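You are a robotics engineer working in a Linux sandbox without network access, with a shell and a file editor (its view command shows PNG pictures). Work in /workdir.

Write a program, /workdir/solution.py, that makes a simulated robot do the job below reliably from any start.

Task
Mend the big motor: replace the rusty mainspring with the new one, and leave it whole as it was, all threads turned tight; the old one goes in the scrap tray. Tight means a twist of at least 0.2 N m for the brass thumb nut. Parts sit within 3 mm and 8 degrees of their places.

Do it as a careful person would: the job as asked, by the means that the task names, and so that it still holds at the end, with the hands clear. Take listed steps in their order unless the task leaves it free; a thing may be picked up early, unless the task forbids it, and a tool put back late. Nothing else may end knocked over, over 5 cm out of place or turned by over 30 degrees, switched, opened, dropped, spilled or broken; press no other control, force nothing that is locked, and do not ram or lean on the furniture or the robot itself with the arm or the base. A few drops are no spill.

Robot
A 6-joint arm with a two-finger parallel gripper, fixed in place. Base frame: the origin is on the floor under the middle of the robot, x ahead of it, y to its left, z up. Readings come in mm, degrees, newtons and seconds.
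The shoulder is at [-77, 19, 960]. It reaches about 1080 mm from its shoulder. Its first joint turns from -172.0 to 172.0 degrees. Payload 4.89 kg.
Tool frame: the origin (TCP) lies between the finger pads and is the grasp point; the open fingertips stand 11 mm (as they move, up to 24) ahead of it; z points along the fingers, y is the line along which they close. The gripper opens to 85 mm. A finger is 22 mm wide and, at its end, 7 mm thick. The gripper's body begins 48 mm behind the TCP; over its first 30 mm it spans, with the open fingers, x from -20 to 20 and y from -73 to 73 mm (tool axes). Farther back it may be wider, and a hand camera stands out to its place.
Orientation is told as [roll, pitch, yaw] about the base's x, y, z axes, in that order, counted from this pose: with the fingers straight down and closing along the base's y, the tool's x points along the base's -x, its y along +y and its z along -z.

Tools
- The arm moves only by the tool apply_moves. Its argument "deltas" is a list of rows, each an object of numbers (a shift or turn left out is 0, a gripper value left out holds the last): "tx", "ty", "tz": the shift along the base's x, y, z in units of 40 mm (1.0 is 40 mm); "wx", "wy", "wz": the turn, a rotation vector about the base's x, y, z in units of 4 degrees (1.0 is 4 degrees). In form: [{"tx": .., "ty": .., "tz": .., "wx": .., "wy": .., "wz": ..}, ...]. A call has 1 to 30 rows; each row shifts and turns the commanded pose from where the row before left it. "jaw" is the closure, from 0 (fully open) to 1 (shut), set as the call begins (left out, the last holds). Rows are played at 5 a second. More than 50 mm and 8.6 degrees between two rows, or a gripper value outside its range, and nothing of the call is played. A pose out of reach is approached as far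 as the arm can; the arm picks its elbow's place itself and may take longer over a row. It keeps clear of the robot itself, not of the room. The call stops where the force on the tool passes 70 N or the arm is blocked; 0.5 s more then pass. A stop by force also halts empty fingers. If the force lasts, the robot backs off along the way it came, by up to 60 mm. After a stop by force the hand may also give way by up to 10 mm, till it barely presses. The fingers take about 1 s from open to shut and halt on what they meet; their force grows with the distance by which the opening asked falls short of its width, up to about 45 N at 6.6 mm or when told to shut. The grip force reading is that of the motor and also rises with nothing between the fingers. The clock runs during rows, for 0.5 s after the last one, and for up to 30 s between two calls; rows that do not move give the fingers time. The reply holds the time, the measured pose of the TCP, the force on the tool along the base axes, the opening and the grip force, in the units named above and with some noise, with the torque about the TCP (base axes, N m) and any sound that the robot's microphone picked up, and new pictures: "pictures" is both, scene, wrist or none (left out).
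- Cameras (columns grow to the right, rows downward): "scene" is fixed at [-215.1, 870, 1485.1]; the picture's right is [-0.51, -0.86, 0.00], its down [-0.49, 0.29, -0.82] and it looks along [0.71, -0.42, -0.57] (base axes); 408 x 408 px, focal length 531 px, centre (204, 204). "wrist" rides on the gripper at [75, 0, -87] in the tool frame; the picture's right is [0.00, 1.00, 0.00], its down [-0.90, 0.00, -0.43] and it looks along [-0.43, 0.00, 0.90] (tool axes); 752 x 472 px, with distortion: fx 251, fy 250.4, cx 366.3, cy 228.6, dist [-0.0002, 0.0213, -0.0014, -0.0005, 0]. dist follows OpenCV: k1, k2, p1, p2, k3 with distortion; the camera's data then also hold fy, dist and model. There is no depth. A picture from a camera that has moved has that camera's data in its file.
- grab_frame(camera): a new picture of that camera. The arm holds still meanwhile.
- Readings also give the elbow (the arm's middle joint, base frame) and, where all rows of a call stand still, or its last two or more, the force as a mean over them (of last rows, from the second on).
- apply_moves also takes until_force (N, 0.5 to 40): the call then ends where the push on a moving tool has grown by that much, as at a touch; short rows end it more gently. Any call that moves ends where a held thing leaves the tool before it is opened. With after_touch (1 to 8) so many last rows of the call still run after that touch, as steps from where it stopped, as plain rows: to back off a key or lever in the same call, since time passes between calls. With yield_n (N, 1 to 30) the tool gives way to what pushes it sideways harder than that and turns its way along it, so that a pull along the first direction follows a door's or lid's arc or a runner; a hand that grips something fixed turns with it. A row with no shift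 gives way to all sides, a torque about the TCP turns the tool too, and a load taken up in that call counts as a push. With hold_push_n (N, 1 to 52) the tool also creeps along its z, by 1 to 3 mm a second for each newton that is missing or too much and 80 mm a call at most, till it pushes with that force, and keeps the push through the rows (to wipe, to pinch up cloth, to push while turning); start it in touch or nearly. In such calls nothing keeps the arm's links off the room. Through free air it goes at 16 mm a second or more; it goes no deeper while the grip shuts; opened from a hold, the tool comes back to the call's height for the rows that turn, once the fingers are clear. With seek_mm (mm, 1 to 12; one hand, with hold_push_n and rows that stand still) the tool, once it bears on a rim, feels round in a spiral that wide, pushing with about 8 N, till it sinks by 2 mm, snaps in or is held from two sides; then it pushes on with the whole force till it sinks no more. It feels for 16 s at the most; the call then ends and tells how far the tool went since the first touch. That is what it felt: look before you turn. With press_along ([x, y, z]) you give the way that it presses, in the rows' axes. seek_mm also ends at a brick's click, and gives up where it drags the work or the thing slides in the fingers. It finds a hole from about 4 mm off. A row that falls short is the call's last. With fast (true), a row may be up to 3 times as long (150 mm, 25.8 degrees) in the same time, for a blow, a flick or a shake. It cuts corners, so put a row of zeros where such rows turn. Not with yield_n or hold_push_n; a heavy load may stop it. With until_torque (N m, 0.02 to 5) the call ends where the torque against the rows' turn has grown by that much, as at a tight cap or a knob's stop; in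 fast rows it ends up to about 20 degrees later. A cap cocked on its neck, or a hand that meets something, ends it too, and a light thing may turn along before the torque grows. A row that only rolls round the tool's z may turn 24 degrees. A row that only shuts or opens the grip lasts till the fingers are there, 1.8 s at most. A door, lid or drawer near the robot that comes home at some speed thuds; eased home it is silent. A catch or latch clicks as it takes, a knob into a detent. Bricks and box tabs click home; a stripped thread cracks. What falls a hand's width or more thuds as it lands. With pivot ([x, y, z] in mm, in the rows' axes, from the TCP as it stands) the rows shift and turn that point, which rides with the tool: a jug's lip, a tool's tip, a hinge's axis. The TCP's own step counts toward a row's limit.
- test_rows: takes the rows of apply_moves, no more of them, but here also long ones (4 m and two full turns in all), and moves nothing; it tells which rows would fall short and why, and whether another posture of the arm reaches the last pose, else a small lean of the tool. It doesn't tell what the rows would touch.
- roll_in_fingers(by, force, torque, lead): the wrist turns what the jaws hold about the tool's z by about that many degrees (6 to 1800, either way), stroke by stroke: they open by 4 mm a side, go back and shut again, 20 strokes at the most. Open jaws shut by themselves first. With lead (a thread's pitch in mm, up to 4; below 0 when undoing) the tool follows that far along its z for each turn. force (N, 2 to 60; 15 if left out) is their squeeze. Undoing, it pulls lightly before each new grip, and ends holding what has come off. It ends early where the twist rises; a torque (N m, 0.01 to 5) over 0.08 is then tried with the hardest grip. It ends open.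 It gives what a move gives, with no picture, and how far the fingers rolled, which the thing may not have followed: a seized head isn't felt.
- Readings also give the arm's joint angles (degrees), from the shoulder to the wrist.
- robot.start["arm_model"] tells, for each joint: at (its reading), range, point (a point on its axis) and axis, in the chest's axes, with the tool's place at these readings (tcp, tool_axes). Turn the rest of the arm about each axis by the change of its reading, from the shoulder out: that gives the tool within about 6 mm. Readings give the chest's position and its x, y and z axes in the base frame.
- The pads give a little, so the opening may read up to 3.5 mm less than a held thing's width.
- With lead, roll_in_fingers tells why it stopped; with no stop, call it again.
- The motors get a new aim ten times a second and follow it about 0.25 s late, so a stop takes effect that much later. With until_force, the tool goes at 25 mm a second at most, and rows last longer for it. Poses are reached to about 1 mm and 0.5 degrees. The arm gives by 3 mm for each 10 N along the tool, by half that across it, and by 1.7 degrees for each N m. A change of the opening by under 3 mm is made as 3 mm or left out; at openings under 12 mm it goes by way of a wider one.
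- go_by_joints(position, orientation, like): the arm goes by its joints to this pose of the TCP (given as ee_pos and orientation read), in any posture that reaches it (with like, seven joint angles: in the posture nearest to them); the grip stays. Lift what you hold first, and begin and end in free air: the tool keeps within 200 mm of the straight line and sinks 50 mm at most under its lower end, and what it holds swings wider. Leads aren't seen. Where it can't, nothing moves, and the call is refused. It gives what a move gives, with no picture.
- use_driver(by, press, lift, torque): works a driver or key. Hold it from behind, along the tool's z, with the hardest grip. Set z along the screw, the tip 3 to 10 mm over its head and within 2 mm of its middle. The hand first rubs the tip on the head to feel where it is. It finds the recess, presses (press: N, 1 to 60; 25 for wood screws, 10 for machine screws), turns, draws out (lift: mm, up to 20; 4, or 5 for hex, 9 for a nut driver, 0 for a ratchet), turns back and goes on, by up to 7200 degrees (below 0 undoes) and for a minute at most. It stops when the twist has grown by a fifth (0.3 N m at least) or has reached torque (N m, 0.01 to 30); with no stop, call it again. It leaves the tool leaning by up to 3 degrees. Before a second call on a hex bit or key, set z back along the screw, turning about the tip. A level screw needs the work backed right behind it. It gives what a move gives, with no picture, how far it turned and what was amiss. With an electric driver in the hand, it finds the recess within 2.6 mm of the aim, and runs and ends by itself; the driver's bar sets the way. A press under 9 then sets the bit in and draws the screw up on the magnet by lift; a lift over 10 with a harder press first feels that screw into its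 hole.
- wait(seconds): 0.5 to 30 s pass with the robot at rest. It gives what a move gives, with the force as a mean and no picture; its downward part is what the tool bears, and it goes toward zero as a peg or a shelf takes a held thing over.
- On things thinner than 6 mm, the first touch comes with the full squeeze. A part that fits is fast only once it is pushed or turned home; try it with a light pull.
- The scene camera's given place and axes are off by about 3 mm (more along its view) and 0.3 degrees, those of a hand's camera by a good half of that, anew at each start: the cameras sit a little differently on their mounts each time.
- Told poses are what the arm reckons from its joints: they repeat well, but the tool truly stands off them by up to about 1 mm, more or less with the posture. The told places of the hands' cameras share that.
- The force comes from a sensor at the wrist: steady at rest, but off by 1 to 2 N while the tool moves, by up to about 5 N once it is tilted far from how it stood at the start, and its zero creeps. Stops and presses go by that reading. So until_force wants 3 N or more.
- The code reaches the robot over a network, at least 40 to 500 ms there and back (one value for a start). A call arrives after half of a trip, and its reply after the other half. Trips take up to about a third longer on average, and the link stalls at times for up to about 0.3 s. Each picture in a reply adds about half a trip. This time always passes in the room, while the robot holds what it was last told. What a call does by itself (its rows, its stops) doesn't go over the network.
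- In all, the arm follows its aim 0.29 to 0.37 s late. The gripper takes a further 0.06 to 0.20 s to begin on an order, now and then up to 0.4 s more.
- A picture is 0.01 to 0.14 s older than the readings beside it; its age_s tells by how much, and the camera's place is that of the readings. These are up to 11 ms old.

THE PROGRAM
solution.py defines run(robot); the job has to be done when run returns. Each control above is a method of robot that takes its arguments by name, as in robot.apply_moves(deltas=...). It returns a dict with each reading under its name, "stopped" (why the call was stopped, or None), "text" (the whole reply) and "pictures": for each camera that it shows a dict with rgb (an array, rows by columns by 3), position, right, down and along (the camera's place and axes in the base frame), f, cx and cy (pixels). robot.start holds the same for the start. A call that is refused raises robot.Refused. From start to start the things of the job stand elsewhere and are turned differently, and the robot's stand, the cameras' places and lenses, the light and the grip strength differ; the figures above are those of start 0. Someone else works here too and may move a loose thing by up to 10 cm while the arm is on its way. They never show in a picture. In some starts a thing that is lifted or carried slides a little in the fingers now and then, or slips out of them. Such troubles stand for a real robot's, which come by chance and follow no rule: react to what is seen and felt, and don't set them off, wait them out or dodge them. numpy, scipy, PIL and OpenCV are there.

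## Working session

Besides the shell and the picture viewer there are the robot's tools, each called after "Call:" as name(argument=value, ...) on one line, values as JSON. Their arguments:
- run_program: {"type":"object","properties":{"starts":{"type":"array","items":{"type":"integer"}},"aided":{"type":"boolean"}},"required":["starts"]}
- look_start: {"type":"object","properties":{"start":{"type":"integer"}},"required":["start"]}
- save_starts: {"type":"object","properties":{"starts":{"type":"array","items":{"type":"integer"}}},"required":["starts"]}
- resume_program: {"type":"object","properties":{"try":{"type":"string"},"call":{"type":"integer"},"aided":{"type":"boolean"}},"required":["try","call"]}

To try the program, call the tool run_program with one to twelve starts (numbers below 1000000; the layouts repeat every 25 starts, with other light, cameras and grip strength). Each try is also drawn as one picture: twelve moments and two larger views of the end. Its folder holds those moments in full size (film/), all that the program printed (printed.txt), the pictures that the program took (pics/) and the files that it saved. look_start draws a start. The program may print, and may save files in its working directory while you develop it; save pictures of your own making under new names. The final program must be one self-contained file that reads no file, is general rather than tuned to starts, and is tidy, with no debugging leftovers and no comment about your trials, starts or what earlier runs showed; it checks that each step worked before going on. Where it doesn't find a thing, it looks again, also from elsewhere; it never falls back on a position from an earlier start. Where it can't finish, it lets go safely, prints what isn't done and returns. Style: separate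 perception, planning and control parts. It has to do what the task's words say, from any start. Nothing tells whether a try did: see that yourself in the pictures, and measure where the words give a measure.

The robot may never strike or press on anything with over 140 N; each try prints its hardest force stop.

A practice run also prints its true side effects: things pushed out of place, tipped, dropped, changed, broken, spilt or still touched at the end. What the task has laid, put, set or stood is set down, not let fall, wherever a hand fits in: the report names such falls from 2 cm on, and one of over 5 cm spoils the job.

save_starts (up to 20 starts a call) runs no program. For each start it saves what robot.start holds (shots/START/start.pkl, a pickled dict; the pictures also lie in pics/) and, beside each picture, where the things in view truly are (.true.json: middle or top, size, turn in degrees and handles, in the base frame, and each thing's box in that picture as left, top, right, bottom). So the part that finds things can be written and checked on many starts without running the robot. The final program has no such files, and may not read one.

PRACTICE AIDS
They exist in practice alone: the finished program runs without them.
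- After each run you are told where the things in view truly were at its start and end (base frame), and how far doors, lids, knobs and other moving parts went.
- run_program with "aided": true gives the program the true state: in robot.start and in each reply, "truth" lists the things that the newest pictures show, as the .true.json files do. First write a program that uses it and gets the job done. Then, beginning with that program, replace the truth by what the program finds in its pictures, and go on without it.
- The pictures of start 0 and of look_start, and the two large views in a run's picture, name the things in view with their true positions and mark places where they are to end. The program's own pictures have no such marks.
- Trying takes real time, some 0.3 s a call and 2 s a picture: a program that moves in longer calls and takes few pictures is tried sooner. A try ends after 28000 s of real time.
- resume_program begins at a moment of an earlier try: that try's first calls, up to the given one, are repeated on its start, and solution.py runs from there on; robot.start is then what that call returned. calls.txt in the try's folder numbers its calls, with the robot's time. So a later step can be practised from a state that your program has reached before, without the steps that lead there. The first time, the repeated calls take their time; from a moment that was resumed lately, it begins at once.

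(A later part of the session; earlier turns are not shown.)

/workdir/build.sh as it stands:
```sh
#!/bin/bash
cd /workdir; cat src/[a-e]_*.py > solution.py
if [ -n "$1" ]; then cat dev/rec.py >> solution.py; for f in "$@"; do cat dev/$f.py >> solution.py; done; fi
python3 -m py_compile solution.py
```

```bash
cd /workdir && cat src/c_plan.py src/d_arm.py
```

```text
# ======================================================================================================
# Planning
# ======================================================================================================

FIRST_AXIS = np.array([60.0, 0.0, 960.0])
SIDE_OFFSET, WRIST_LINK, HAND_LENGTH, ARM_LENGTH = 134.0, 100.0, 242.0, 806.0
WRIST_RANGE = 162.0
CAMERA_AHEAD = 75.0
FINGER_PLAY = 18.0       # how much wider than a part the fingers open for it
TRAVEL_HEIGHT = 122.0    # of the tool over the bench, with empty fingers
CARRY_HEIGHT = 88.0      # of a held part's foot, to clear the motor's posts


@dataclass(frozen=True, eq=False)
class Pose:
    """A pose of the tool. It looks along its yaw, and a lean tips the fingers that way."""
    position: np.ndarray
    yaw: float
    lean: float = 0.0

    @property
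    def axes(self):
        return turn("z", self.yaw) @ turn("y", -self.lean) @ np.diag([-1.0, 1.0, -1.0])

    def shifted(self, shift):
        return replace(self, position=self.position + shift)

    def at(self, z):
        return replace(self, position=at_height(self.position, z))


def fingertips(opening):
    """How far the fingertips stand ahead of the tool's origin at this opening."""
    return 57.15 * np.sqrt(1 - (opening / 114.3 - 0.096) ** 2) - 33.6


def arm_plane(wrist):
    """The first joint's angle for this place of the wrist, and the wrist's distance in the arm's plane."""
    away = wrist - FIRST_AXIS
    distance = np.sqrt(max(flat(away) ** 2 - SIDE_OFFSET ** 2, 1.0))
    return bearing(away) - np.degrees(np.arctan2(SIDE_OFFSET, distance)), distance


def wrist_turn(pose):
    """The angle that the last joint needs for this pose."""
    return wrap(arm_plane(pose.position)[0] - pose.yaw)


def reachable(pose):
    along = pose.axes[:, 2]
    wrist = pose.position - HAND_LENGTH * along
    first, distance = arm_plane(wrist)
    slope = np.arctan2(along @ heading(first), -along[2])
    stretch = np.hypot(distance - WRIST_LINK * np.cos(slope), wrist[2] - FIRST_AXIS[2] - WRIST_LINK * np.sin(slope))
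    return 300 < stretch < ARM_LENGTH and abs(wrist_turn(pose)) < WRIST_RANGE


def outward(point):
    return bearing(point - FIRST_AXIS)


def within_reach(pose):
    """The pose, drawn toward the robot as far as the arm needs."""
    for _ in range(60):
        if reachable(pose):
            break
        pose = pose.shifted(-10 * heading(outward(pose.position)))
    return pose


def overlook(point, height):
    """A pose from which the camera sees the bench around the point, clear of the fingers."""
    yaw = outward(point)
    return within_reach(Pose(point + height * UP + (CAMERA_AHEAD - 0.25 * (height + 87)) * heading(yaw), yaw))


@dataclass(frozen=True, eq=False)
class Hold:
    """A part in the fingers: its foot in the tool's axes, and the tool's turn and lean against it."""
    part: Part
    foot: np.ndarray
    twist: float
    lean: float

    @staticmethod
    def between(part, place, position, axes, grasp):
        twist = bearing(axes[:, 1]) - 90 - place.yaw
        return Hold(part, (place.foot - position) @ axes, twist, grasp.lean)

    def pose_for(self, place):
        """The tool's pose that brings the part to that place."""
        pose = Pose(place.foot, place.yaw + self.twist, self.lean)
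        return pose.shifted(-pose.axes @ self.foot)

    def place_at(self, position, axes):
        return Place(position + axes @ self.foot, bearing(axes[:, 1]) - 90 - self.twist)


def grasp_pose(part, place, yaw, lean=0.0):
    """The pose that takes the part with the lower corners of the fingertips at their proper height."""
    pose = Pose(place.point(up=part.tips + 11 * np.sin(np.radians(lean))), yaw, lean)
    pads = place.point(up=part.tips + 8)
    if lean:
        ahead = fingertips(part.width) - (pads[2] - pose.position[2]) / np.cos(np.radians(lean))
        return replace(pose, position=pads - ahead * pose.axes[:, 2])
    return pose.shifted(fingertips(part.width) * UP)


def working_yaw(motor):
    """The hand's turn for work on the motor: the fingers close across it."""
    ends = (motor.yaw + 180, motor.yaw)
    return next(yaw for yaw in ends if abs(wrist_turn(Pose(motor.foot, yaw))) < 135)


class Bench:
    """A map of the bare bench around the motor, and the choices that rest on it."""

    def __init__(self, middle):
        self.grid = Grid(middle, 300, 2.0)
        self.bare = np.zeros((601, 601), bool)
        self.cell_points = self.grid.points()[..., :2]

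    def update(self, view):
        bare, shown = bare_bench(view, self.grid)
        close = np.linalg.norm(self.cell_points - view.origin[:2], axis=-1) < 1.3 * (view.origin - self.grid.middle)[2]
        self.bare = np.where(shown & close, bare, self.bare)

    def covered(self, place, size):
        """The cells under a thing: size is its length and width, or the radius of a round one."""
        local = (self.cell_points - place.foot[:2]) @ turn("z", place.yaw)[:2, :2]
        if np.ndim(size):
            return (np.abs(local) <= np.divide(size, 2)).all(-1)
        return np.linalg.norm(local, axis=-1) <= size

    def clearance(self, things, freed=()):
        """A function that tells the free room around points, given (place, size) of things known."""
        free = self.bare.copy()
        for place, size in freed:
            free |= self.covered(place, size)
        for place, size in things:
            free &= ~self.covered(place, size)
        room = ndimage.distance_transform_edt(free) * self.grid.cell
        return lambda points: ndimage.map_coordinates(room, np.atleast_2d(self.grid.cells(points)).T[::-1], order=1)


def footprint(part):
    return PLATE_SIZE if part is PLATE else part.radius


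def choose_spot(part, motor, room):
    """A free place on the bench close to the part's own place on the motor, well within reach."""
    yaw = working_yaw(motor)
    spine = (-60, -30, 0, 30, 60) if part is PLATE else (0,)
    wanted = 58.0 if part is PLATE else part.radius + 36.0
    best, least = None, np.inf
    for along in np.arange(-320, 321, 10.0):
        for across in np.arange(-200, 201, 10.0):
            spot = Place(motor.point(along, across), motor.yaw)
            free = room([spot.point(offset) for offset in spine]).min()
            cost = np.hypot(along - part.along, across) + 12 * max(wanted - free, 0)
            if free > 0.65 * wanted and cost < least and reachable(Pose(spot.point(up=150), yaw)):
                best, least = spot, cost
    if best is None:
        raise Trouble(f"there is no free room on the bench for the {part.name}")
    return best


def choose_grasp(part, place, motor, room):
    """The grasp with room for the fingers that is nearest to the one wanted on the motor."""
    wanted = working_yaw(motor) + place.yaw - motor.yaw
    yaws = wanted + (np.array([0, 180]) if part is PLATE else np.arange(0, 360, 15))
    side = (part.width + FINGER_PLAY) / 2
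    best, least = None, np.inf
    for lean in (0, 8, 14, 20, 26, 32, 38):
        for yaw in yaws:
            pose = grasp_pose(part, place, yaw, lean)
            if not (reachable(pose) and reachable(pose.at(motor.foot[2] + TRAVEL_HEIGHT))):
                continue
            hand = Place(place.foot, yaw)
            fingers = [hand.point(x, sign * (side + y)) for x in (-9, 9) for y in (4, 12) for sign in (-1, 1)]
            bulk = [hand.point(0, sign * (side + 30)) for sign in (-1, 1)]
            bulk += [pose.position - CAMERA_AHEAD * heading(yaw)] if lean else []
            crowding = np.maximum(5 - room(fingers), 0).sum() + sum(over_posts(point, motor) for point in bulk) * 10
            cost = 10 * crowding + (60 + 2 * lean if lean else 0) + abs(wrap(yaw - wanted)) / 6
            if cost < least:
                best, least = pose, cost
    if best is None:
        raise Trouble(f"the {part.name} is out of reach")
    return best


def over_posts(point, motor):
    along, across = (point - motor.foot)[:2] @ turn("z", motor.yaw)[:2, :2]
    return abs(along) < PLATE_SIZE[0] / 2 + 15 and abs(across) < PLATE_SIZE[1] / 2 + 12


def choose_scrap_pose(hold, tray):
    """The pose that stands the held spring in the tray, with room for the fingers to open."""
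    for lean in (0, 6, 12, 18):
        for inset in (0, 8):
            middle = tray.point(up=TRAY_FLOOR + hold.part.radius * np.sin(np.radians(lean)))
            middle = middle - inset * heading(outward(middle))
            for skew in (0, 20, -20, 40, -40):
                poses = [replace(hold, lean=lean).pose_for(Place(middle, tray.yaw + side + skew - hold.twist))
                         for side in (90, -90)]
                for pose in sorted(poses, key=lambda pose: abs(wrist_turn(pose))):
                    if reachable(pose) and reachable(pose.shifted(45 * UP)):
                        return pose
    raise Trouble("the scrap tray is out of reach")


def search_pattern(part):
    """Small shifts (along, across, turn) to try where a part does not go onto its post at once."""
    rings = [(radius * np.cos(angle), radius * np.sin(angle), 0.0) for radius, count in ((0.7, 6), (1.4, 8))
             for angle in np.arange(count) * 2 * np.pi / count]
    turns = [(0.0, 0.0, 0.5), (0.0, 0.0, -0.5)] if part is PLATE else []
    return [(0.0, 0.0, 0.0)] * 2 + turns + rings


# ======================================================================================================
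# Control
# ======================================================================================================

def row(shift=(0, 0, 0), rotation=(0, 0, 0)):
    values = np.r_[np.divide(shift, 40.0), np.divide(rotation, 4.0)]
    return dict(zip(("tx", "ty", "tz", "wx", "wy", "wz"), map(float, values)))


class Arm:
    """The robot's controls in terms of poses, with its last readings."""

    def __init__(self, robot):
        self.robot = robot
        self.reply = robot.start
        self.mount = np.zeros(6)
        self.hold = None

    @property
    def position(self):
        return np.array(self.reply["ee_pos"], float)

    @property
    def axes(self):
        return turn("xyz", self.reply["orientation"]) @ np.diag([-1.0, 1.0, -1.0])

    @property
    def pose(self):
        axes = self.axes
        return Pose(self.position, bearing(axes[:, 1]) - 90, float(np.degrees(np.arcsin(-axes[2, 0]))))

    @property
    def opening(self):
        return self.reply["gripper_width"]

    @property
    def force(self):
        return np.array(self.reply.get("mean force", self.reply["force"]), float)

    @property
    def held_place(self):
        return self.hold.place_at(self.position, self.axes)

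    def heard(self, sound):
        return any(line.startswith("heard") and sound in line for line in self.reply["text"].splitlines())

    def play(self, rows, **options):
        for first in range(0, len(rows), 30):
            self.reply = self.robot.apply_moves(deltas=rows[first:first + 30], **options)
            if self.reply["stopped"]:
                break
        if self.hold and self.opening < self.hold.part.width - 5:
            raise Dropped(f"the {self.hold.part.name} slipped out of the fingers")
        return self.reply["stopped"]

    def rows_to(self, goal, speed):
        """Rows that ease from the present pose to the goal, turning the wrist the way that it is free."""
        start, axes = self.pose, self.axes
        joints = self.reply["joint angles"]
        sweep = joints[6] - wrist_turn(goal) + wrap(arm_plane(goal.position)[0] - joints[0])
        swing = sweep + wrap(goal.yaw - start.yaw - sweep)
        way, tip = goal.position - start.position, goal.lean - start.lean
        count = int(max(np.linalg.norm(way) / speed, (np.hypot(swing, tip) + 2) / 7.5) + 1)
        pace = np.minimum(1.0, np.minimum(np.arange(1, count + 3), np.arange(count + 2, 0, -1)) / 2.0)
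        pace = pace / pace.sum() if count > 1 else np.ones(1)
        rows = []
        for share, done in zip(pace, np.cumsum(pace)):
            then = Pose(goal.position, start.yaw + done * swing, start.lean + done * tip).axes
            rows.append(row(share * way, Rotation.from_matrix(then @ axes.T).as_rotvec(degrees=True)))
            axes = then
        return rows

    def move(self, goal, speed=35.0, opening=None):
        """Go through free air, at so many mm a row."""
        options = {} if opening is None else {"jaw": float(np.clip(1 - opening / 85.0, 0, 1))}
        self.play(self.rows_to(goal, speed) + [row()], **options)
        if np.linalg.norm(goal.position - self.position) > 6:
            raise Trouble("the arm did not get where it was sent")

    def travel(self, goal, height, opening=None):
        """Go up to at least this height, over to the goal, and down or up to it."""
        speed = 25.0 if self.hold else 35.0
        if self.position[2] < height - 2:
            self.move(within_reach(self.pose.at(height)), speed)
        if goal.position[2] < height - 2:
            self.move(within_reach(goal.at(height)), speed, opening)
        self.move(goal, speed, opening)

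    def settle(self, goal, tolerance=0.25):
        """Correct the pose until the readings agree with the goal."""
        for _ in range(5):
            twist = Rotation.from_matrix(goal.axes @ self.axes.T).magnitude()
            if flat(goal.position - self.position) < tolerance and twist < tolerance / 70:
                return
            self.move(goal)

    def feel(self, shift, force, step=2.0):
        """Move until a touch of this force; tells whether there was one."""
        count = int(np.clip(np.linalg.norm(shift) / step + 1, 1, 30))
        return bool(self.play([row(np.divide(shift, count))] * count, until_force=force))

    def grip(self, opening):
        self.play([row()] * 3, jaw=float(np.clip(1 - opening / 85.0, 0, 1)))

    def unload(self, zero):
        """Rise until the tool no longer presses."""
        for _ in range(4):
            self.play([row()] * 2)
            push = self.force[2] - zero
            if push < 2:
                return
            self.play([row(0.3 * push / 4 * UP)] * 4)

    def twist(self, by=0.0):
        """Turn about the vertical; gives the moment against a clockwise turn."""
        self.play([row(rotation=(0, 0, by / 2))] * 2)
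        return self.reply["moment"][2]

    def roll(self, by, **options):
        self.reply = self.robot.roll_in_fingers(by=by, **options)
        return self.reply["stopped"] or ""

    def look(self):
        self.play([row()], pictures="wrist")
        return View(self.reply["pictures"]["wrist"], self.mount)

    def look_from_scene(self):
        return View(self.robot.grab_frame(camera="scene")["pictures"]["scene"])
```

```bash
cd /workdir && cat src/e_job.py dev/*.py
```

```text
# ======================================================================================================
# The job
# ======================================================================================================

BENCH_GUESS = 760.0      # a usual bench height, only to aim the first look
TOUCH, SNAP_PUSH = 4.0, 34.0
THREAD_LENGTH, THREAD_PITCH = 6.0, 1.0
TIGHT_AIM, TIGHT_ENOUGH = 0.34, 0.26
ATTEMPTS = 6


class Job:
    def __init__(self, robot):
        self.arm = Arm(robot)
        self.motor = self.bench = self.tray = None
        self.base_error = None      # how the base's outline is seen to lie against the motor's true place
        self.places = {}            # where the parts that are off the motor were last seen

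    # ---- Getting to know the place -------------------------------------------------------------------

    @property
    def level(self):
        return self.motor.foot[2]

    def seat(self, part):
        return Place(self.motor.point(part.along, 0, part.seat), self.motor.yaw)

    def look_from(self, pose):
        height = self.level + TRAVEL_HEIGHT
        if self.arm.hold:
            height = self.arm.hold.pose_for(Place(self.motor.point(up=CARRY_HEIGHT))).position[2]
        self.arm.travel(pose, height, None if self.arm.hold else 85)
        return self.arm.look()

    def motor_guesses(self):
        """Green patches in the scene camera's picture, then in views all around from the hand."""
        arm = self.arm
        grid = Grid(at_height(FIRST_AXIS, BENCH_GUESS + PLATE_TOP), 420, 2.5)
        first = arm.reply["joint angles"][0]
        for yaw in [None] + sorted(np.arange(-135, 136, 45.0), key=lambda yaw: abs(yaw - first)):
            if yaw is None:
                found = patches(arm.look_from_scene(), "green", grid, PLATE_SIZE)
            else:
                for step in np.linspace(outward(arm.position), yaw, 5)[1:]:
                    arm.move(Pose(at_height(FIRST_AXIS + 700 * heading(step), BENCH_GUESS + 360), step))
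                found = patches(arm.look(), "green", grid, PLATE_SIZE)
            for patch in [patch for patch in found if 350 < flat(patch.foot - FIRST_AXIS) < 920][:3]:
                yield Place(at_height(patch.foot, BENCH_GUESS), patch.yaw)

    def find_motor(self):
        arm = self.arm
        for guess in self.motor_guesses():
            arm.move(overlook(guess.foot, 280), opening=85)
            arm.move(overlook(guess.foot, 170))
            view = arm.look()
            self.motor = sight_motor(view, guess)
            if self.motor:
                return view
            arm.move(overlook(guess.foot, 280))
        raise Trouble("the motor was not found")

    def calibrate(self, first_view):
        """Fix the camera's mount and the motor's place by views from all sides and one touch."""
        arm, views = self.arm, [first_view]
        front = arm_plane(self.motor.foot)[0]
        for along, yaw in ((0, front - 90), (-50, front), (50, front), (0, front + 90), (0, front + 150)):
            pose = Pose(self.motor.point(along, 0, 115) + 12 * heading(yaw), yaw)
            arm.move(within_reach(pose))
            views.append(arm.look())
        arm.mount, self.motor = fit_mount(views, self.motor)
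        rise = self.feel_top(PLATE, self.seat(PLATE), above=12.0)
        if rise is None or abs(rise) > 8:
            raise Trouble("the top plate was not felt where it was seen")
        arm.mount[:3] += rise * UP @ first_view.told_axes
        self.motor = Place(self.motor.point(up=rise), self.motor.yaw)
        base = self.look_at_base()
        self.base_error = (base.foot - self.motor.foot, base.yaw - self.motor.yaw)
        self.bench = Bench(self.motor.foot)

    def look_at_base(self):
        yaw = working_yaw(self.motor)
        for height in (140, 175):
            pose = within_reach(Pose(self.motor.point(up=height) + 40 * heading(yaw), yaw))
            base = sight_base(self.look_from(pose), self.motor)
            if base:
                return base
        raise Trouble("the motor's base was not seen")

    def track_motor(self):
        """The motor stands loose on the bench, so its place is taken anew before each part."""
        for _ in range(3):
            base, before = self.look_at_base(), self.motor
            self.motor = Place(base.foot - self.base_error[0], base.yaw - self.base_error[1])
            if flat(self.motor.foot - before.foot) < 8:
                return

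    def survey(self, point, height=260):
        view = self.look_from(overlook(at_height(point, self.level), height))
        self.bench.update(view)
        self.tray = sight_tray(view, self.motor.foot) or self.tray
        return view

    def lookouts(self):
        """Points from above which the whole bench within reach is seen."""
        return [self.motor.point(along) + out * heading(outward(self.motor.foot))
                for out in (0, -120, 140) for along in (0, 220, -220)]

    def room(self, without=None):
        """The free room on the bench, as if the given part were not there."""
        things = [(self.motor, np.add(MOTOR_SIZE, 16))] + [(self.tray, TRAY_SIZE)] * bool(self.tray)
        things += [(place, footprint(part)) for part, place in self.places.items() if part is not without]
        freed = [(self.places[without], np.add(footprint(without), 16))] if without in self.places else []
        return self.bench.clearance(things, freed)

    def look_at(self, part, guess):
        """Look at a part from close above; gives its place, or None if it does not stand there."""
        yaw = working_yaw(self.motor)
        pose = Pose(at_height(guess.foot, self.level + TRAVEL_HEIGHT), yaw)
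        view = self.look_from(pose if reachable(pose) else within_reach(replace(pose, yaw=outward(guess.foot))))
        place = sight_part(view, part, guess, 14.0)
        return plate_way_round(view, place) if place and part is PLATE else place

    def find(self, part):
        """Where a part stands on the bench: first where it was last seen, then wherever it may be."""
        last = self.places.pop(part, None)
        place = last and self.look_at(part, last)
        tried = []
        for point in [] if place else [last.foot] * bool(last) + self.lookouts():
            view = self.survey(point, 170)
            grid = Grid(at_height(point, self.level), 280, 0.8)
            taken = tried + [other.foot for other in self.places.values()]
            for _, guess in sorted(likely_places(view, part, grid), key=lambda item: -item[0])[:4]:
                if all(flat(guess.foot - foot) > 12 for foot in taken):
                    tried.append(guess.foot)
                    place = self.look_at(part, guess if part is PLATE else replace(guess, yaw=self.motor.yaw))
                    if place:
                        break
            if place:
                break
        if not place:
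            raise Trouble(f"the {part.name} was not found")
        self.places[part] = place
        return place

    def feel_top(self, part, place, above=5.0):
        """Touch a part's top beside its post; gives how much higher it is than it would be in that place."""
        arm, opening = self.arm, 9.0
        top = place.point(33.0 if part is PLATE else 0.0, 0, part.height + fingertips(opening))
        pose = Pose(top, working_yaw(self.motor))
        arm.travel(pose.at(self.level + TRAVEL_HEIGHT), self.level + TRAVEL_HEIGHT, opening)
        arm.grip(opening)
        touched = arm.feel(pose.position + above * UP - arm.position, TOUCH, 4.0)
        touched = touched or arm.feel(-2 * above * UP, TOUCH, 1.0)
        rise = arm.position[2] - top[2]
        arm.move(pose.at(self.level + TRAVEL_HEIGHT))
        return rise if touched else None

    # ---- Taking and leaving parts --------------------------------------------------------------------

    def reach_for(self, part, grasp):
        """Bring the open fingers down around a part."""
        arm, height = self.arm, self.level + TRAVEL_HEIGHT
        arm.travel(grasp.at(height), height, part.width + FINGER_PLAY)
        arm.settle(grasp.at(height), 0.6)
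        if arm.feel(grasp.position - arm.position, 2 * TOUCH, 5.0):
            raise Trouble(f"the fingers met something on the way to the {part.name}")
        arm.settle(grasp, 0.4)

    def close_on(self, part, place, grasp):
        arm = self.arm
        arm.grip(0)
        if abs(arm.opening - part.width) > 3:
            arm.grip(part.width + FINGER_PLAY)
            raise Trouble(f"the fingers did not close on the {part.name}")
        arm.hold = Hold.between(part, place, arm.position, arm.axes, grasp)

    def measure_hold(self):
        """See where the held part sits; gives how far that is from where it was thought to be."""
        arm, part = self.arm, self.arm.hold.part
        view, thought = arm.look(), arm.held_place
        seen = sight_part(view, part, thought, 6.0)
        if seen is None:
            return np.inf
        arm.hold = Hold.between(part, seen, arm.position, arm.axes, arm.hold)
        return flat(seen.foot - thought.foot)

    def pick_up(self, part):
        """Take a part from the bench."""
        arm = self.arm
        place = self.find(part)
        grasp = choose_grasp(part, place, self.motor, self.room(without=part))
        self.reach_for(part, grasp)
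        seen = sight_part(arm.look(), part, place, 6.0)
        if seen is None or flat(seen.foot - place.foot) > 3:
            raise Trouble(f"the {part.name} is no longer between the fingers")
        self.close_on(part, seen, grasp)
        self.measure_hold()
        del self.places[part]
        arm.move(grasp.shifted(12 * UP), 6.0)

    def carry_to(self, place):
        hold = self.arm.hold
        goal = hold.pose_for(place)
        self.arm.travel(goal, goal.position[2] + self.level + CARRY_HEIGHT - place.foot[2])

    def let_go(self, play=FINGER_PLAY):
        arm, part = self.arm, self.arm.hold.part
        arm.hold = None
        arm.grip(part.width + play)
        arm.move(arm.pose.shifted(25 * UP), 8.0)

    def park(self):
        """Stand the held part on a free spot of the bench."""
        arm, part = self.arm, self.arm.hold.part
        for _ in range(4):
            spot = choose_spot(part, self.motor, self.room())
            self.carry_to(Place(spot.point(up=45), spot.yaw))
            touched = arm.feel(-37 * UP, TOUCH, 4.0) or arm.feel(-18 * UP, TOUCH, 1.0)
            if touched and arm.held_place.foot[2] < self.level + 10:
                self.places[part] = Place(at_height(arm.held_place.foot, self.level), spot.yaw)
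                return self.let_go()
            self.bench.bare &= ~self.bench.covered(spot, 25.0)
        raise Trouble(f"the {part.name} could not be set down")

    def recover(self):
        """After a trouble: put down what is still held, and come away with open fingers."""
        arm = self.arm
        if arm.hold and arm.opening > arm.hold.part.width - 5:
            try:
                return self.park()
            except Dropped:
                pass
        if arm.hold:
            self.places[arm.hold.part] = Place(at_height(arm.held_place.foot, self.level), self.motor.yaw)
            arm.hold = None
        arm.move(within_reach(arm.pose.at(max(arm.position[2], self.level + TRAVEL_HEIGHT))), 15.0)

    def persist(self, step, part):
        for _ in range(ATTEMPTS):
            try:
                return step(part)
            except Trouble as trouble:
                print(f"{trouble}; trying again")
                self.recover()
        raise Trouble(f"the {part.name} could not be dealt with")

    # ---- Stripping the motor -------------------------------------------------------------------------

    def unscrew(self, nut, grasp):
        arm = self.arm
        for _ in range(8):
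            if "come off" in arm.roll(-1080, lead=-THREAD_PITCH, force=30, torque=0.6):
                foot = arm.position - (grasp.position - self.seat(nut).foot)
                arm.hold = Hold.between(nut, Place(foot, self.motor.yaw), arm.position, arm.axes, grasp)
                arm.hold = replace(arm.hold, twist=grasp.yaw - self.motor.yaw)
                return
            arm.move(grasp.at(min(arm.position[2], grasp.position[2] + THREAD_LENGTH)))
        raise Trouble(f"the {nut.name} does not come off")

    def lift_off(self, part):
        """Take a part off the motor, straight up along its post."""
        arm = self.arm
        self.track_motor()
        grasp = grasp_pose(part, self.seat(part), working_yaw(self.motor))
        self.reach_for(part, grasp)
        if part in NUTS:
            self.unscrew(part, grasp)
        else:
            self.close_on(part, self.seat(part), grasp)
        clear = self.level + CARRY_HEIGHT - arm.held_place.foot[2]
        if arm.feel(clear * UP, 30.0 if part is KNOB else 12.0, 3.0):
            arm.hold = None
            arm.grip(part.width + FINGER_PLAY)
            raise Trouble(f"the {part.name} sticks")

    def take_off(self, part):
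        if part not in self.places:
            self.lift_off(part)
            self.park()
        self.find(part)

    def scrap(self, part):
        arm = self.arm
        if part in self.places:
            self.pick_up(part)
        else:
            self.lift_off(part)
        self.tray = self.find_tray()
        goal = choose_scrap_pose(arm.hold, self.tray)
        arm.travel(goal.shifted(40 * UP), arm.position[2])
        touched = arm.feel(-32 * UP, TOUCH, 4.0) or arm.feel(-18 * UP, TOUCH, 1.0)
        if not touched or arm.position[2] > goal.position[2] + 10:
            raise Trouble("the scrap tray's floor was not felt")
        self.places[part] = Place(at_height(arm.held_place.foot, self.level + TRAY_FLOOR), self.motor.yaw)
        self.let_go(play=9.0)
        self.tray = self.find_tray()
        place = sight_part(arm.look(), part, self.places[part], 14.0)
        if place is None or flat(place.foot - self.tray.foot) > 32:
            raise Trouble(f"the {part.name} is not in the scrap tray")

    def find_tray(self):
        last_row = 215 if self.arm.hold else FINGER_ROW
        views = [(self.tray.foot, 150), (self.tray.foot, 260)] if self.tray else []
        for point, height in views + [(point, 260) for point in self.lookouts()]:
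            view = self.look_from(overlook(point - 25 * heading(outward(point)) * 0, height))
            tray = sight_tray(view, at_height(point, self.level), last_row)
            if tray:
                return tray
        raise Trouble("the scrap tray was not found")

    # ---- Building it up again ------------------------------------------------------------------------

    def thread_onto_post(self, rest):
        """Lower the held part onto its post until its foot rests no higher than the given height."""
        arm, part = self.arm, self.arm.hold.part
        seat, stops = self.seat(part), [self.level + entry + 3 for entry in part.entries]
        for along, across, twist in search_pattern(part):
            place = Place(seat.point(along, across), seat.yaw + twist)
            for start, end in zip(stops, stops[1:] + [seat.foot[2] - 4]):
                arm.settle(arm.hold.pose_for(replace(place, foot=at_height(place.foot, start))))
                touched = arm.feel((end - arm.held_place.foot[2]) * UP, TOUCH + 1, 2.0)
                if touched:
                    break
            height = arm.held_place.foot[2]
            if not touched:
                break
            if height < self.level + rest:
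                return
            stops = [height + 2.5]
            arm.move(arm.pose.shifted(2.5 * UP))
        raise Trouble(f"the {part.name} does not go onto its post")

    def screw_down(self, nut):
        arm = self.arm
        arm.hold = None
        grasp = grasp_pose(nut, self.seat(nut), working_yaw(self.motor))
        for _ in range(8):
            if "twist" in arm.roll(1080, lead=THREAD_PITCH, force=30, torque=0.3):
                break
            arm.move(grasp.at(max(arm.position[2], grasp.position[2])))
        arm.move(grasp)
        arm.settle(grasp)
        self.tighten(nut)

    def tighten(self, nut):
        """Turn the nut on in small steps with the hardest grip until the wrist feels the twist."""
        arm = self.arm
        zero = np.mean([arm.twist() for _ in range(3)])
        arm.grip(0)
        twists = [0.0]
        while len(twists) < 40 and np.sum(np.array(twists) > TIGHT_AIM) < 2:
            twists.append(arm.twist(-2.0) - zero)
        arm.twist(0.6)
        arm.grip(nut.width + FINGER_PLAY)
        if np.sort(twists)[-2] < TIGHT_ENOUGH:
            raise Trouble(f"the {nut.name} is not tight")

    def press_home(self):
        arm = self.arm
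        arm.play([row()] * 2)
        zero = arm.force[2]
        arm.feel(-16 * UP, SNAP_PUSH, 1.0)
        arm.unload(zero)

    def put_on(self, part):
        arm = self.arm
        self.track_motor()
        self.pick_up(part)
        if arm.hold.lean or (part is PLATE and abs(wrap(arm.hold.twist + self.motor.yaw - working_yaw(self.motor))) > 90
                             and not reachable(arm.hold.pose_for(self.seat(part)))):
            self.park()
            self.pick_up(part)
        seat = self.seat(part)
        if not reachable(arm.hold.pose_for(seat)) or part.width > 50 and part is not PLATE:
            arm.hold = replace(arm.hold, twist=working_yaw(self.motor) - seat.yaw)
        self.carry_to(replace(seat, foot=at_height(seat.foot, self.level + CARRY_HEIGHT)))
        if self.measure_hold() > 0.7:
            raise Trouble(f"the {part.name} has slid in the fingers")
        self.thread_onto_post(part.seat + (THREAD_LENGTH + 1.3 if part in NUTS else 4.5 if part is KNOB else 1.5))
        if part in NUTS:
            self.screw_down(part)
        else:
            if part is KNOB:
                self.press_home()
            self.let_go()
        rise = self.feel_top(part, seat)
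        if rise is None or abs(rise) > 1.5:
            raise Trouble(f"the {part.name} is not down in its place")

    # ---- The whole of it -----------------------------------------------------------------------------

    def prepare(self, _):
        self.calibrate(self.find_motor())
        for point in self.lookouts()[:3][::-1]:
            self.survey(point)
        self.find(NEW_SPRING)

    def steps(self):
        stack = (KNOB, *NUTS, PLATE, RATCHET, WHEEL)
        return ([("find the motor and the new mainspring", self.prepare, NEW_SPRING)]
                + [(f"take off the {part.name}", self.take_off, part) for part in stack]
                + [("put the rusty mainspring in the scrap tray", self.scrap, OLD_SPRING)]
                + [(f"put on the {part.name}", self.put_on, part) for part in (NEW_SPRING, *stack[::-1])])

    def withdraw(self):
        self.recover()
        self.arm.move(overlook(self.motor.foot, 260), opening=85)


def run(robot):
    job = Job(robot)
    steps = job.steps()
    try:
        while steps:
            _, step, part = steps[0]
            job.persist(step, part)
            steps.pop(0)
        print("The motor is mended.")
    except (Trouble, robot.Refused) as trouble:
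        print(f"Stopped: {trouble}. Not done: " + "; ".join(name for name, _, _ in steps) + ".")
    job.withdraw()


import pickle, time
class Rec:
    def __init__(s, robot):
        s.r = robot; s.start = robot.start; s.Refused = robot.Refused; s.log = [('start', {}, robot.start)]; s.truth = {}
    def __getattr__(s, name):
        def call(**kw):
            r = getattr(s.r, name)(**kw); s.log.append((name, kw, r)); return r
        return call
    def save(s, **extra):
        pickle.dump(dict(log=s.log, **extra), open('out.pkl', 'wb'))
def run(robot):
    rec = Rec(robot); arm = Arm(rec)
    try:
        sv = View(robot.start['pictures']['scene'])
        c = patches(sv, 'green', Grid(np.array([0, 0, 815.]), 500, 2.5), PLATE_SIZE)
        print('scene', [(p.foot.round(), round(p.yaw)) for p in c])
        g = Place(at_height(c[0].foot, 760), c[0].yaw)
        arm.move(overlook(g.foot, 280), opening=85); arm.look()
        arm.move(overlook(g.foot, 160)); v = arm.look()
        m = sight_motor(v, g); print('sight', m.foot.round(1), m.yaw)
        views = [v]
        first = arm_plane(m.foot)[0]
        for d in (0, -90, 90, 155):
            arm.move(Pose(m.point(up=112) + 12 * heading(first + d), first + d)); views.append(arm.look())
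        t = time.time(); mount, m = fit_mount(views, m); print('fit', mount.round(2), m.foot.round(2), round(m.yaw, 2), time.time() - t)
        arm.mount = mount
        p = Pose(m.point(33, 0, PLATE_TOP + fingertips(14) + 8), m.yaw + 180)
        arm.move(p.shifted(30 * UP), opening=14); arm.move(p); arm.feel(-14 * UP, 3, 1.0)
        print('touch', arm.position[2] - fingertips(14) - PLATE_TOP)
        arm.move(Pose(m.point(-40, 0, 140), m.yaw + 180), opening=85); arm.look()
        arm.move(overlook(m.point(150), 280)); arm.look()
        arm.move(overlook(m.point(-120), 280)); arm.look()
        rec.save(mount=mount, foot=m.foot, yaw=m.yaw)
    except Exception as e:
        print('ERR', repr(e)); rec.save()

import sys, traceback
_LOG = []; _REC = [None]
def _f(x):
    if isinstance(x, Place): return '(%.1f %.1f %.1f y%.2f)' % (*x.foot, wrap(x.yaw))
    if isinstance(x, Pose): return '[%.1f %.1f %.1f y%.1f l%.0f]' % (*x.position, wrap(x.yaw), x.lean)
    if isinstance(x, Part): return x.name
    if isinstance(x, (float, np.floating)): return '%.2f' % x
    if isinstance(x, np.ndarray): return str(x.round(1).tolist())
    if isinstance(x, (tuple, list)): return '(' + ' '.join(map(_f, x)) + ')'
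    if isinstance(x, (Job, Arm, View, Hold)) or callable(x): return ''
    return str(x)
def _say(*a):
    r = _REC[0]; _LOG.append('%4d %5.0fs ' % (len(r.log) - 1, r.log[-1][2].get('t', 0)) + ' '.join(map(str, a)))
def _wrap(owner, name, enter=False, after=None):
    fn = owner[name] if isinstance(owner, dict) else getattr(owner, name)
    def w(*a, **k):
        if enter: _say('>', name, _f(a))
        r = fn(*a, **k)
        if after: after(r, *a, **k)
        elif not enter: _say(' ', name, _f(a), '->', _f(r))
        return r
    if isinstance(owner, dict): owner[name] = w
    else: setattr(owner, name, w)
_SIGHTS = []
_TRUE = {'winding knob': 'black winding knob', 'first thumb nut': 'brass thumb nut', 'second thumb nut': 'brass thumb nut', 'top plate': 'green top plate', 'train wheel': 'brass train wheel'}
def _truth(part, foot):
    t = [x for x in _REC[0].log[-1][2].get('truth', []) if x['name'] == _TRUE.get(part.name, part.name) and 'centre' in x]
    if not t: return ''
    x = min(t, key=lambda x: flat(np.array(x['centre']) - foot))
    return 'TRUE d=%s tilt %s yaw %s' % (_f(np.array(x['centre']) - foot - UP * part.height / 2), x['tilt'], x['yaw'])
def _sight(r, view, part, guess, search):
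    p, s = match(view, part.edges, r or guess, 1.5 if r else search, cell=0.25 if r or part is not PLATE else .6)
    _SIGHTS.append((len(_REC[0].log) - 1, part.name, guess.foot, guess.yaw, search, r and r.foot, s))
    _say('   sight', part.name, 'score %.2f' % s, 'moved ' + _f(r.foot - guess.foot) + ' yaw %.2f' % wrap(r.yaw - guess.yaw) if r else 'NONE', _truth(part, (r or guess).foot))
for n in ('take_off', 'scrap', 'put_on', 'park', 'recover', 'find', 'screw_down'):
    if hasattr(Job, n): _wrap(Job, n, True)
for n in ('feel_top', 'measure_hold'): _wrap(Job, n)
for n in ('sight_motor', 'fit_mount', 'sight_tray', 'choose_spot', 'choose_grasp', 'choose_scrap_pose'): _wrap(globals(), n)
_wrap(globals(), 'sight_part', after=_sight)
_wrap(Job, 'track_motor', after=lambda r, j: _say('  motor', _f(j.motor)))
_wrap(Arm, 'feel', after=lambda r, a, *x, **k: (r or a.hold) and _say('    feel', _f(x), r, _f(a.position), 'foot ' + _f(a.held_place) if a.hold else '', 'w', a.opening))
_wrap(Arm, 'roll', after=lambda r, a, *x, **k: _say('    roll', a.reply.get('fingers rolled'), r, _f(a.position), a.reply['orientation'], a.opening))
_TW = []
_wrap(Arm, 'twist', after=lambda r, a, *x: _TW.append(r))
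_wrap(Job, 'tighten', after=lambda r, j, n: (_say('    twists', _TW[:]), _TW.clear()))
_play = Arm.play
def _play2(self, *a, **k):
    try: return _play(self, *a, **k)
    finally:
        for l in self.reply['text'].split('\n'):
            if l.startswith(('heard', 'out of reach')) or (l.startswith('stopped') and 'as was asked' not in l): _say('    !', l[:130])
Arm.play = _play2
_run = run
_print = print
def print(*a): _say('PRINT', *a); _print(*a)
_JOBS = []
_wrap(Job, '__init__', after=lambda r, j, *a: _JOBS.append(j))
def run(robot):
    rec = _REC[0] = Rec(robot)
    try: _run(rec)
    except Exception: print(traceback.format_exc())
    open('trace.txt', 'w').write('\n'.join(_LOG) + '\n')
    j = _JOBS[-1]
    rec.save(sights=_SIGHTS, mount=j.arm.mount, foot=j.motor and j.motor.foot, yaw=j.motor and j.motor.yaw)
```

```bash
cd /workdir && cat runs/014_start0/trace.txt; sed -i 's/\[last.foot\] \* bool(last) + self.lookouts()/([last.foot] if last else []) + self.lookouts()/; s/point - 25 \* heading(outward(point)) \* 0/point/' src/e_job.py && ./build.sh trace
```

```text
   4     8s   sight_motor ( (570.0 695.0 760.0 y135.00)) -> (576.0 688.1 760.0 y-44.93)
  14    32s   fit_mount ((     ) (576.0 688.1 760.0 y-44.93)) -> ([1.1, 0.5, 0.2, -0.0, 0.0, -0.0] (576.0 690.1 756.9 y-44.89))
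  19    44s     feel ([-0.0, -0.0, -24.0] 4.00 1.00) True [598.9, 667.6, 841.6]  w 8.2
  20    45s   feel_top ( top plate (576.0 690.1 802.9 y-44.89)) -> 3.16
  25    55s   sight_tray ( [576.0, 690.1, 760.1]) -> None
  27    60s   sight_tray ( [576.0, 690.1, 760.1]) -> (772.5 464.5 760.1 y135.52)
  29    64s   sight_tray ( [576.0, 690.1, 760.1]) -> (784.0 473.8 760.1 y135.05)
  29    64s > find ( new mainspring)
  29    64s PRINT Traceback (most recent call last):
  File "solution.py", line 1281, in run
    try: _run(rec)
         ~~~~^^^^^
  File "solution.py", line 1203, in run
    job.persist(step, part)
    ~~~~~~~~~~~^^^^^^^^^^^^
  File "solution.py", line 1028, in persist
    return step(part)
  File "solution.py", line 1183, in prepare
    self.find(NEW_SPRING)
    ~~~~~~~~~^^^^^^^^^^^^
  File "solution.py", line 1239, in w
    r = fn(*a, **k)
  File "solution.py", line 915, in find
    for point in [] if place else [last.foot] * bool(last) + self.lookouts():
                                   ^^^^^^^^^
AttributeError: 'NoneType' object has no attribute 'foot'
```

Call:
run_program(starts=[0], aided=true)

```text
start 0: the program ran to its end; ended at 1599 s after 492 calls; force stops 0; side effects: none; picture: runs/015_start0/film.png
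truly, at the start (base frame, mm): new mainspring middle [653.0, 514.0, 769.0], turned -103.0 degrees; green top plate middle [576.0, 689.0, 812.0], turned -45.0 degrees; brass thumb nut middle [531.0, 734.0, 824.0], turned -45.0 degrees; brass thumb nut middle [621.0, 645.0, 824.0], turned -45.0 degrees; black winding knob middle [559.0, 706.0, 832.0], turned -45.0 degrees; rusty mainspring middle [559.0, 706.0, 785.0], turned -45.0 degrees; scrap tray top [785.0, 474.0, 764.0], turned -45.0 degrees
truly, at the end (base frame, mm): new mainspring middle [560.0, 706.0, 785.0], turned -103.0 degrees; brass train wheel middle [585.0, 680.0, 795.0], turned -45.0 degrees; green top plate middle [577.0, 689.0, 812.0], turned -45.0 degrees; brass thumb nut middle [532.0, 734.0, 824.0], turned 46.0 degrees; brass thumb nut middle [622.0, 644.0, 824.0], turned -8.0 degrees; black winding knob middle [560.0, 706.0, 832.0], turned -45.0 degrees; rusty mainspring middle [775.0, 465.0, 773.0], turned -135.0 degrees; scrap tray top [785.0, 474.0, 764.0], turned -45.0 degrees; big clockwork motor middle [577.0, 689.0, 798.0], turned -45.0 degrees; tachometer spindle middle [756.0, 830.0, 770.0], turned to -0.0 degrees (shut 0.0, open 360.0); hand tachometer middle [799.0, 763.0, 772.0], turned 123.0 degrees; broken mainspring middle [820.0, 639.0, 764.0], turned -45.0 degrees; scrap tray middle [785.0, 474.0, 772.0], turned -45.0 degrees; cork work board middle [605.0, 979.0, 764.0], turned -44.0 degrees; black lead plug middle [824.0, 909.0, 767.0], turned -45.0 degrees
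truly, parts that move: tachometer spindle turns from 0 (shut) to 360 (open) degrees: -0 at the start, -0 to -0 on the way, -0 at the end; tachometer pointer turns from 0 (shut) to 270 (open) degrees: 0 at the start, 0 to 0 on the way, 0 at the end; zero button slides from 0 (shut) to 3 (open) mm: -0 at the start, -0 to -0 on the way, -0 at the end; kitchen scale tare button slides from 0 (shut) to 2 (open) mm: -0 at the start, -0 to -0 on the way, -0 at the end
The motor is mended.
```

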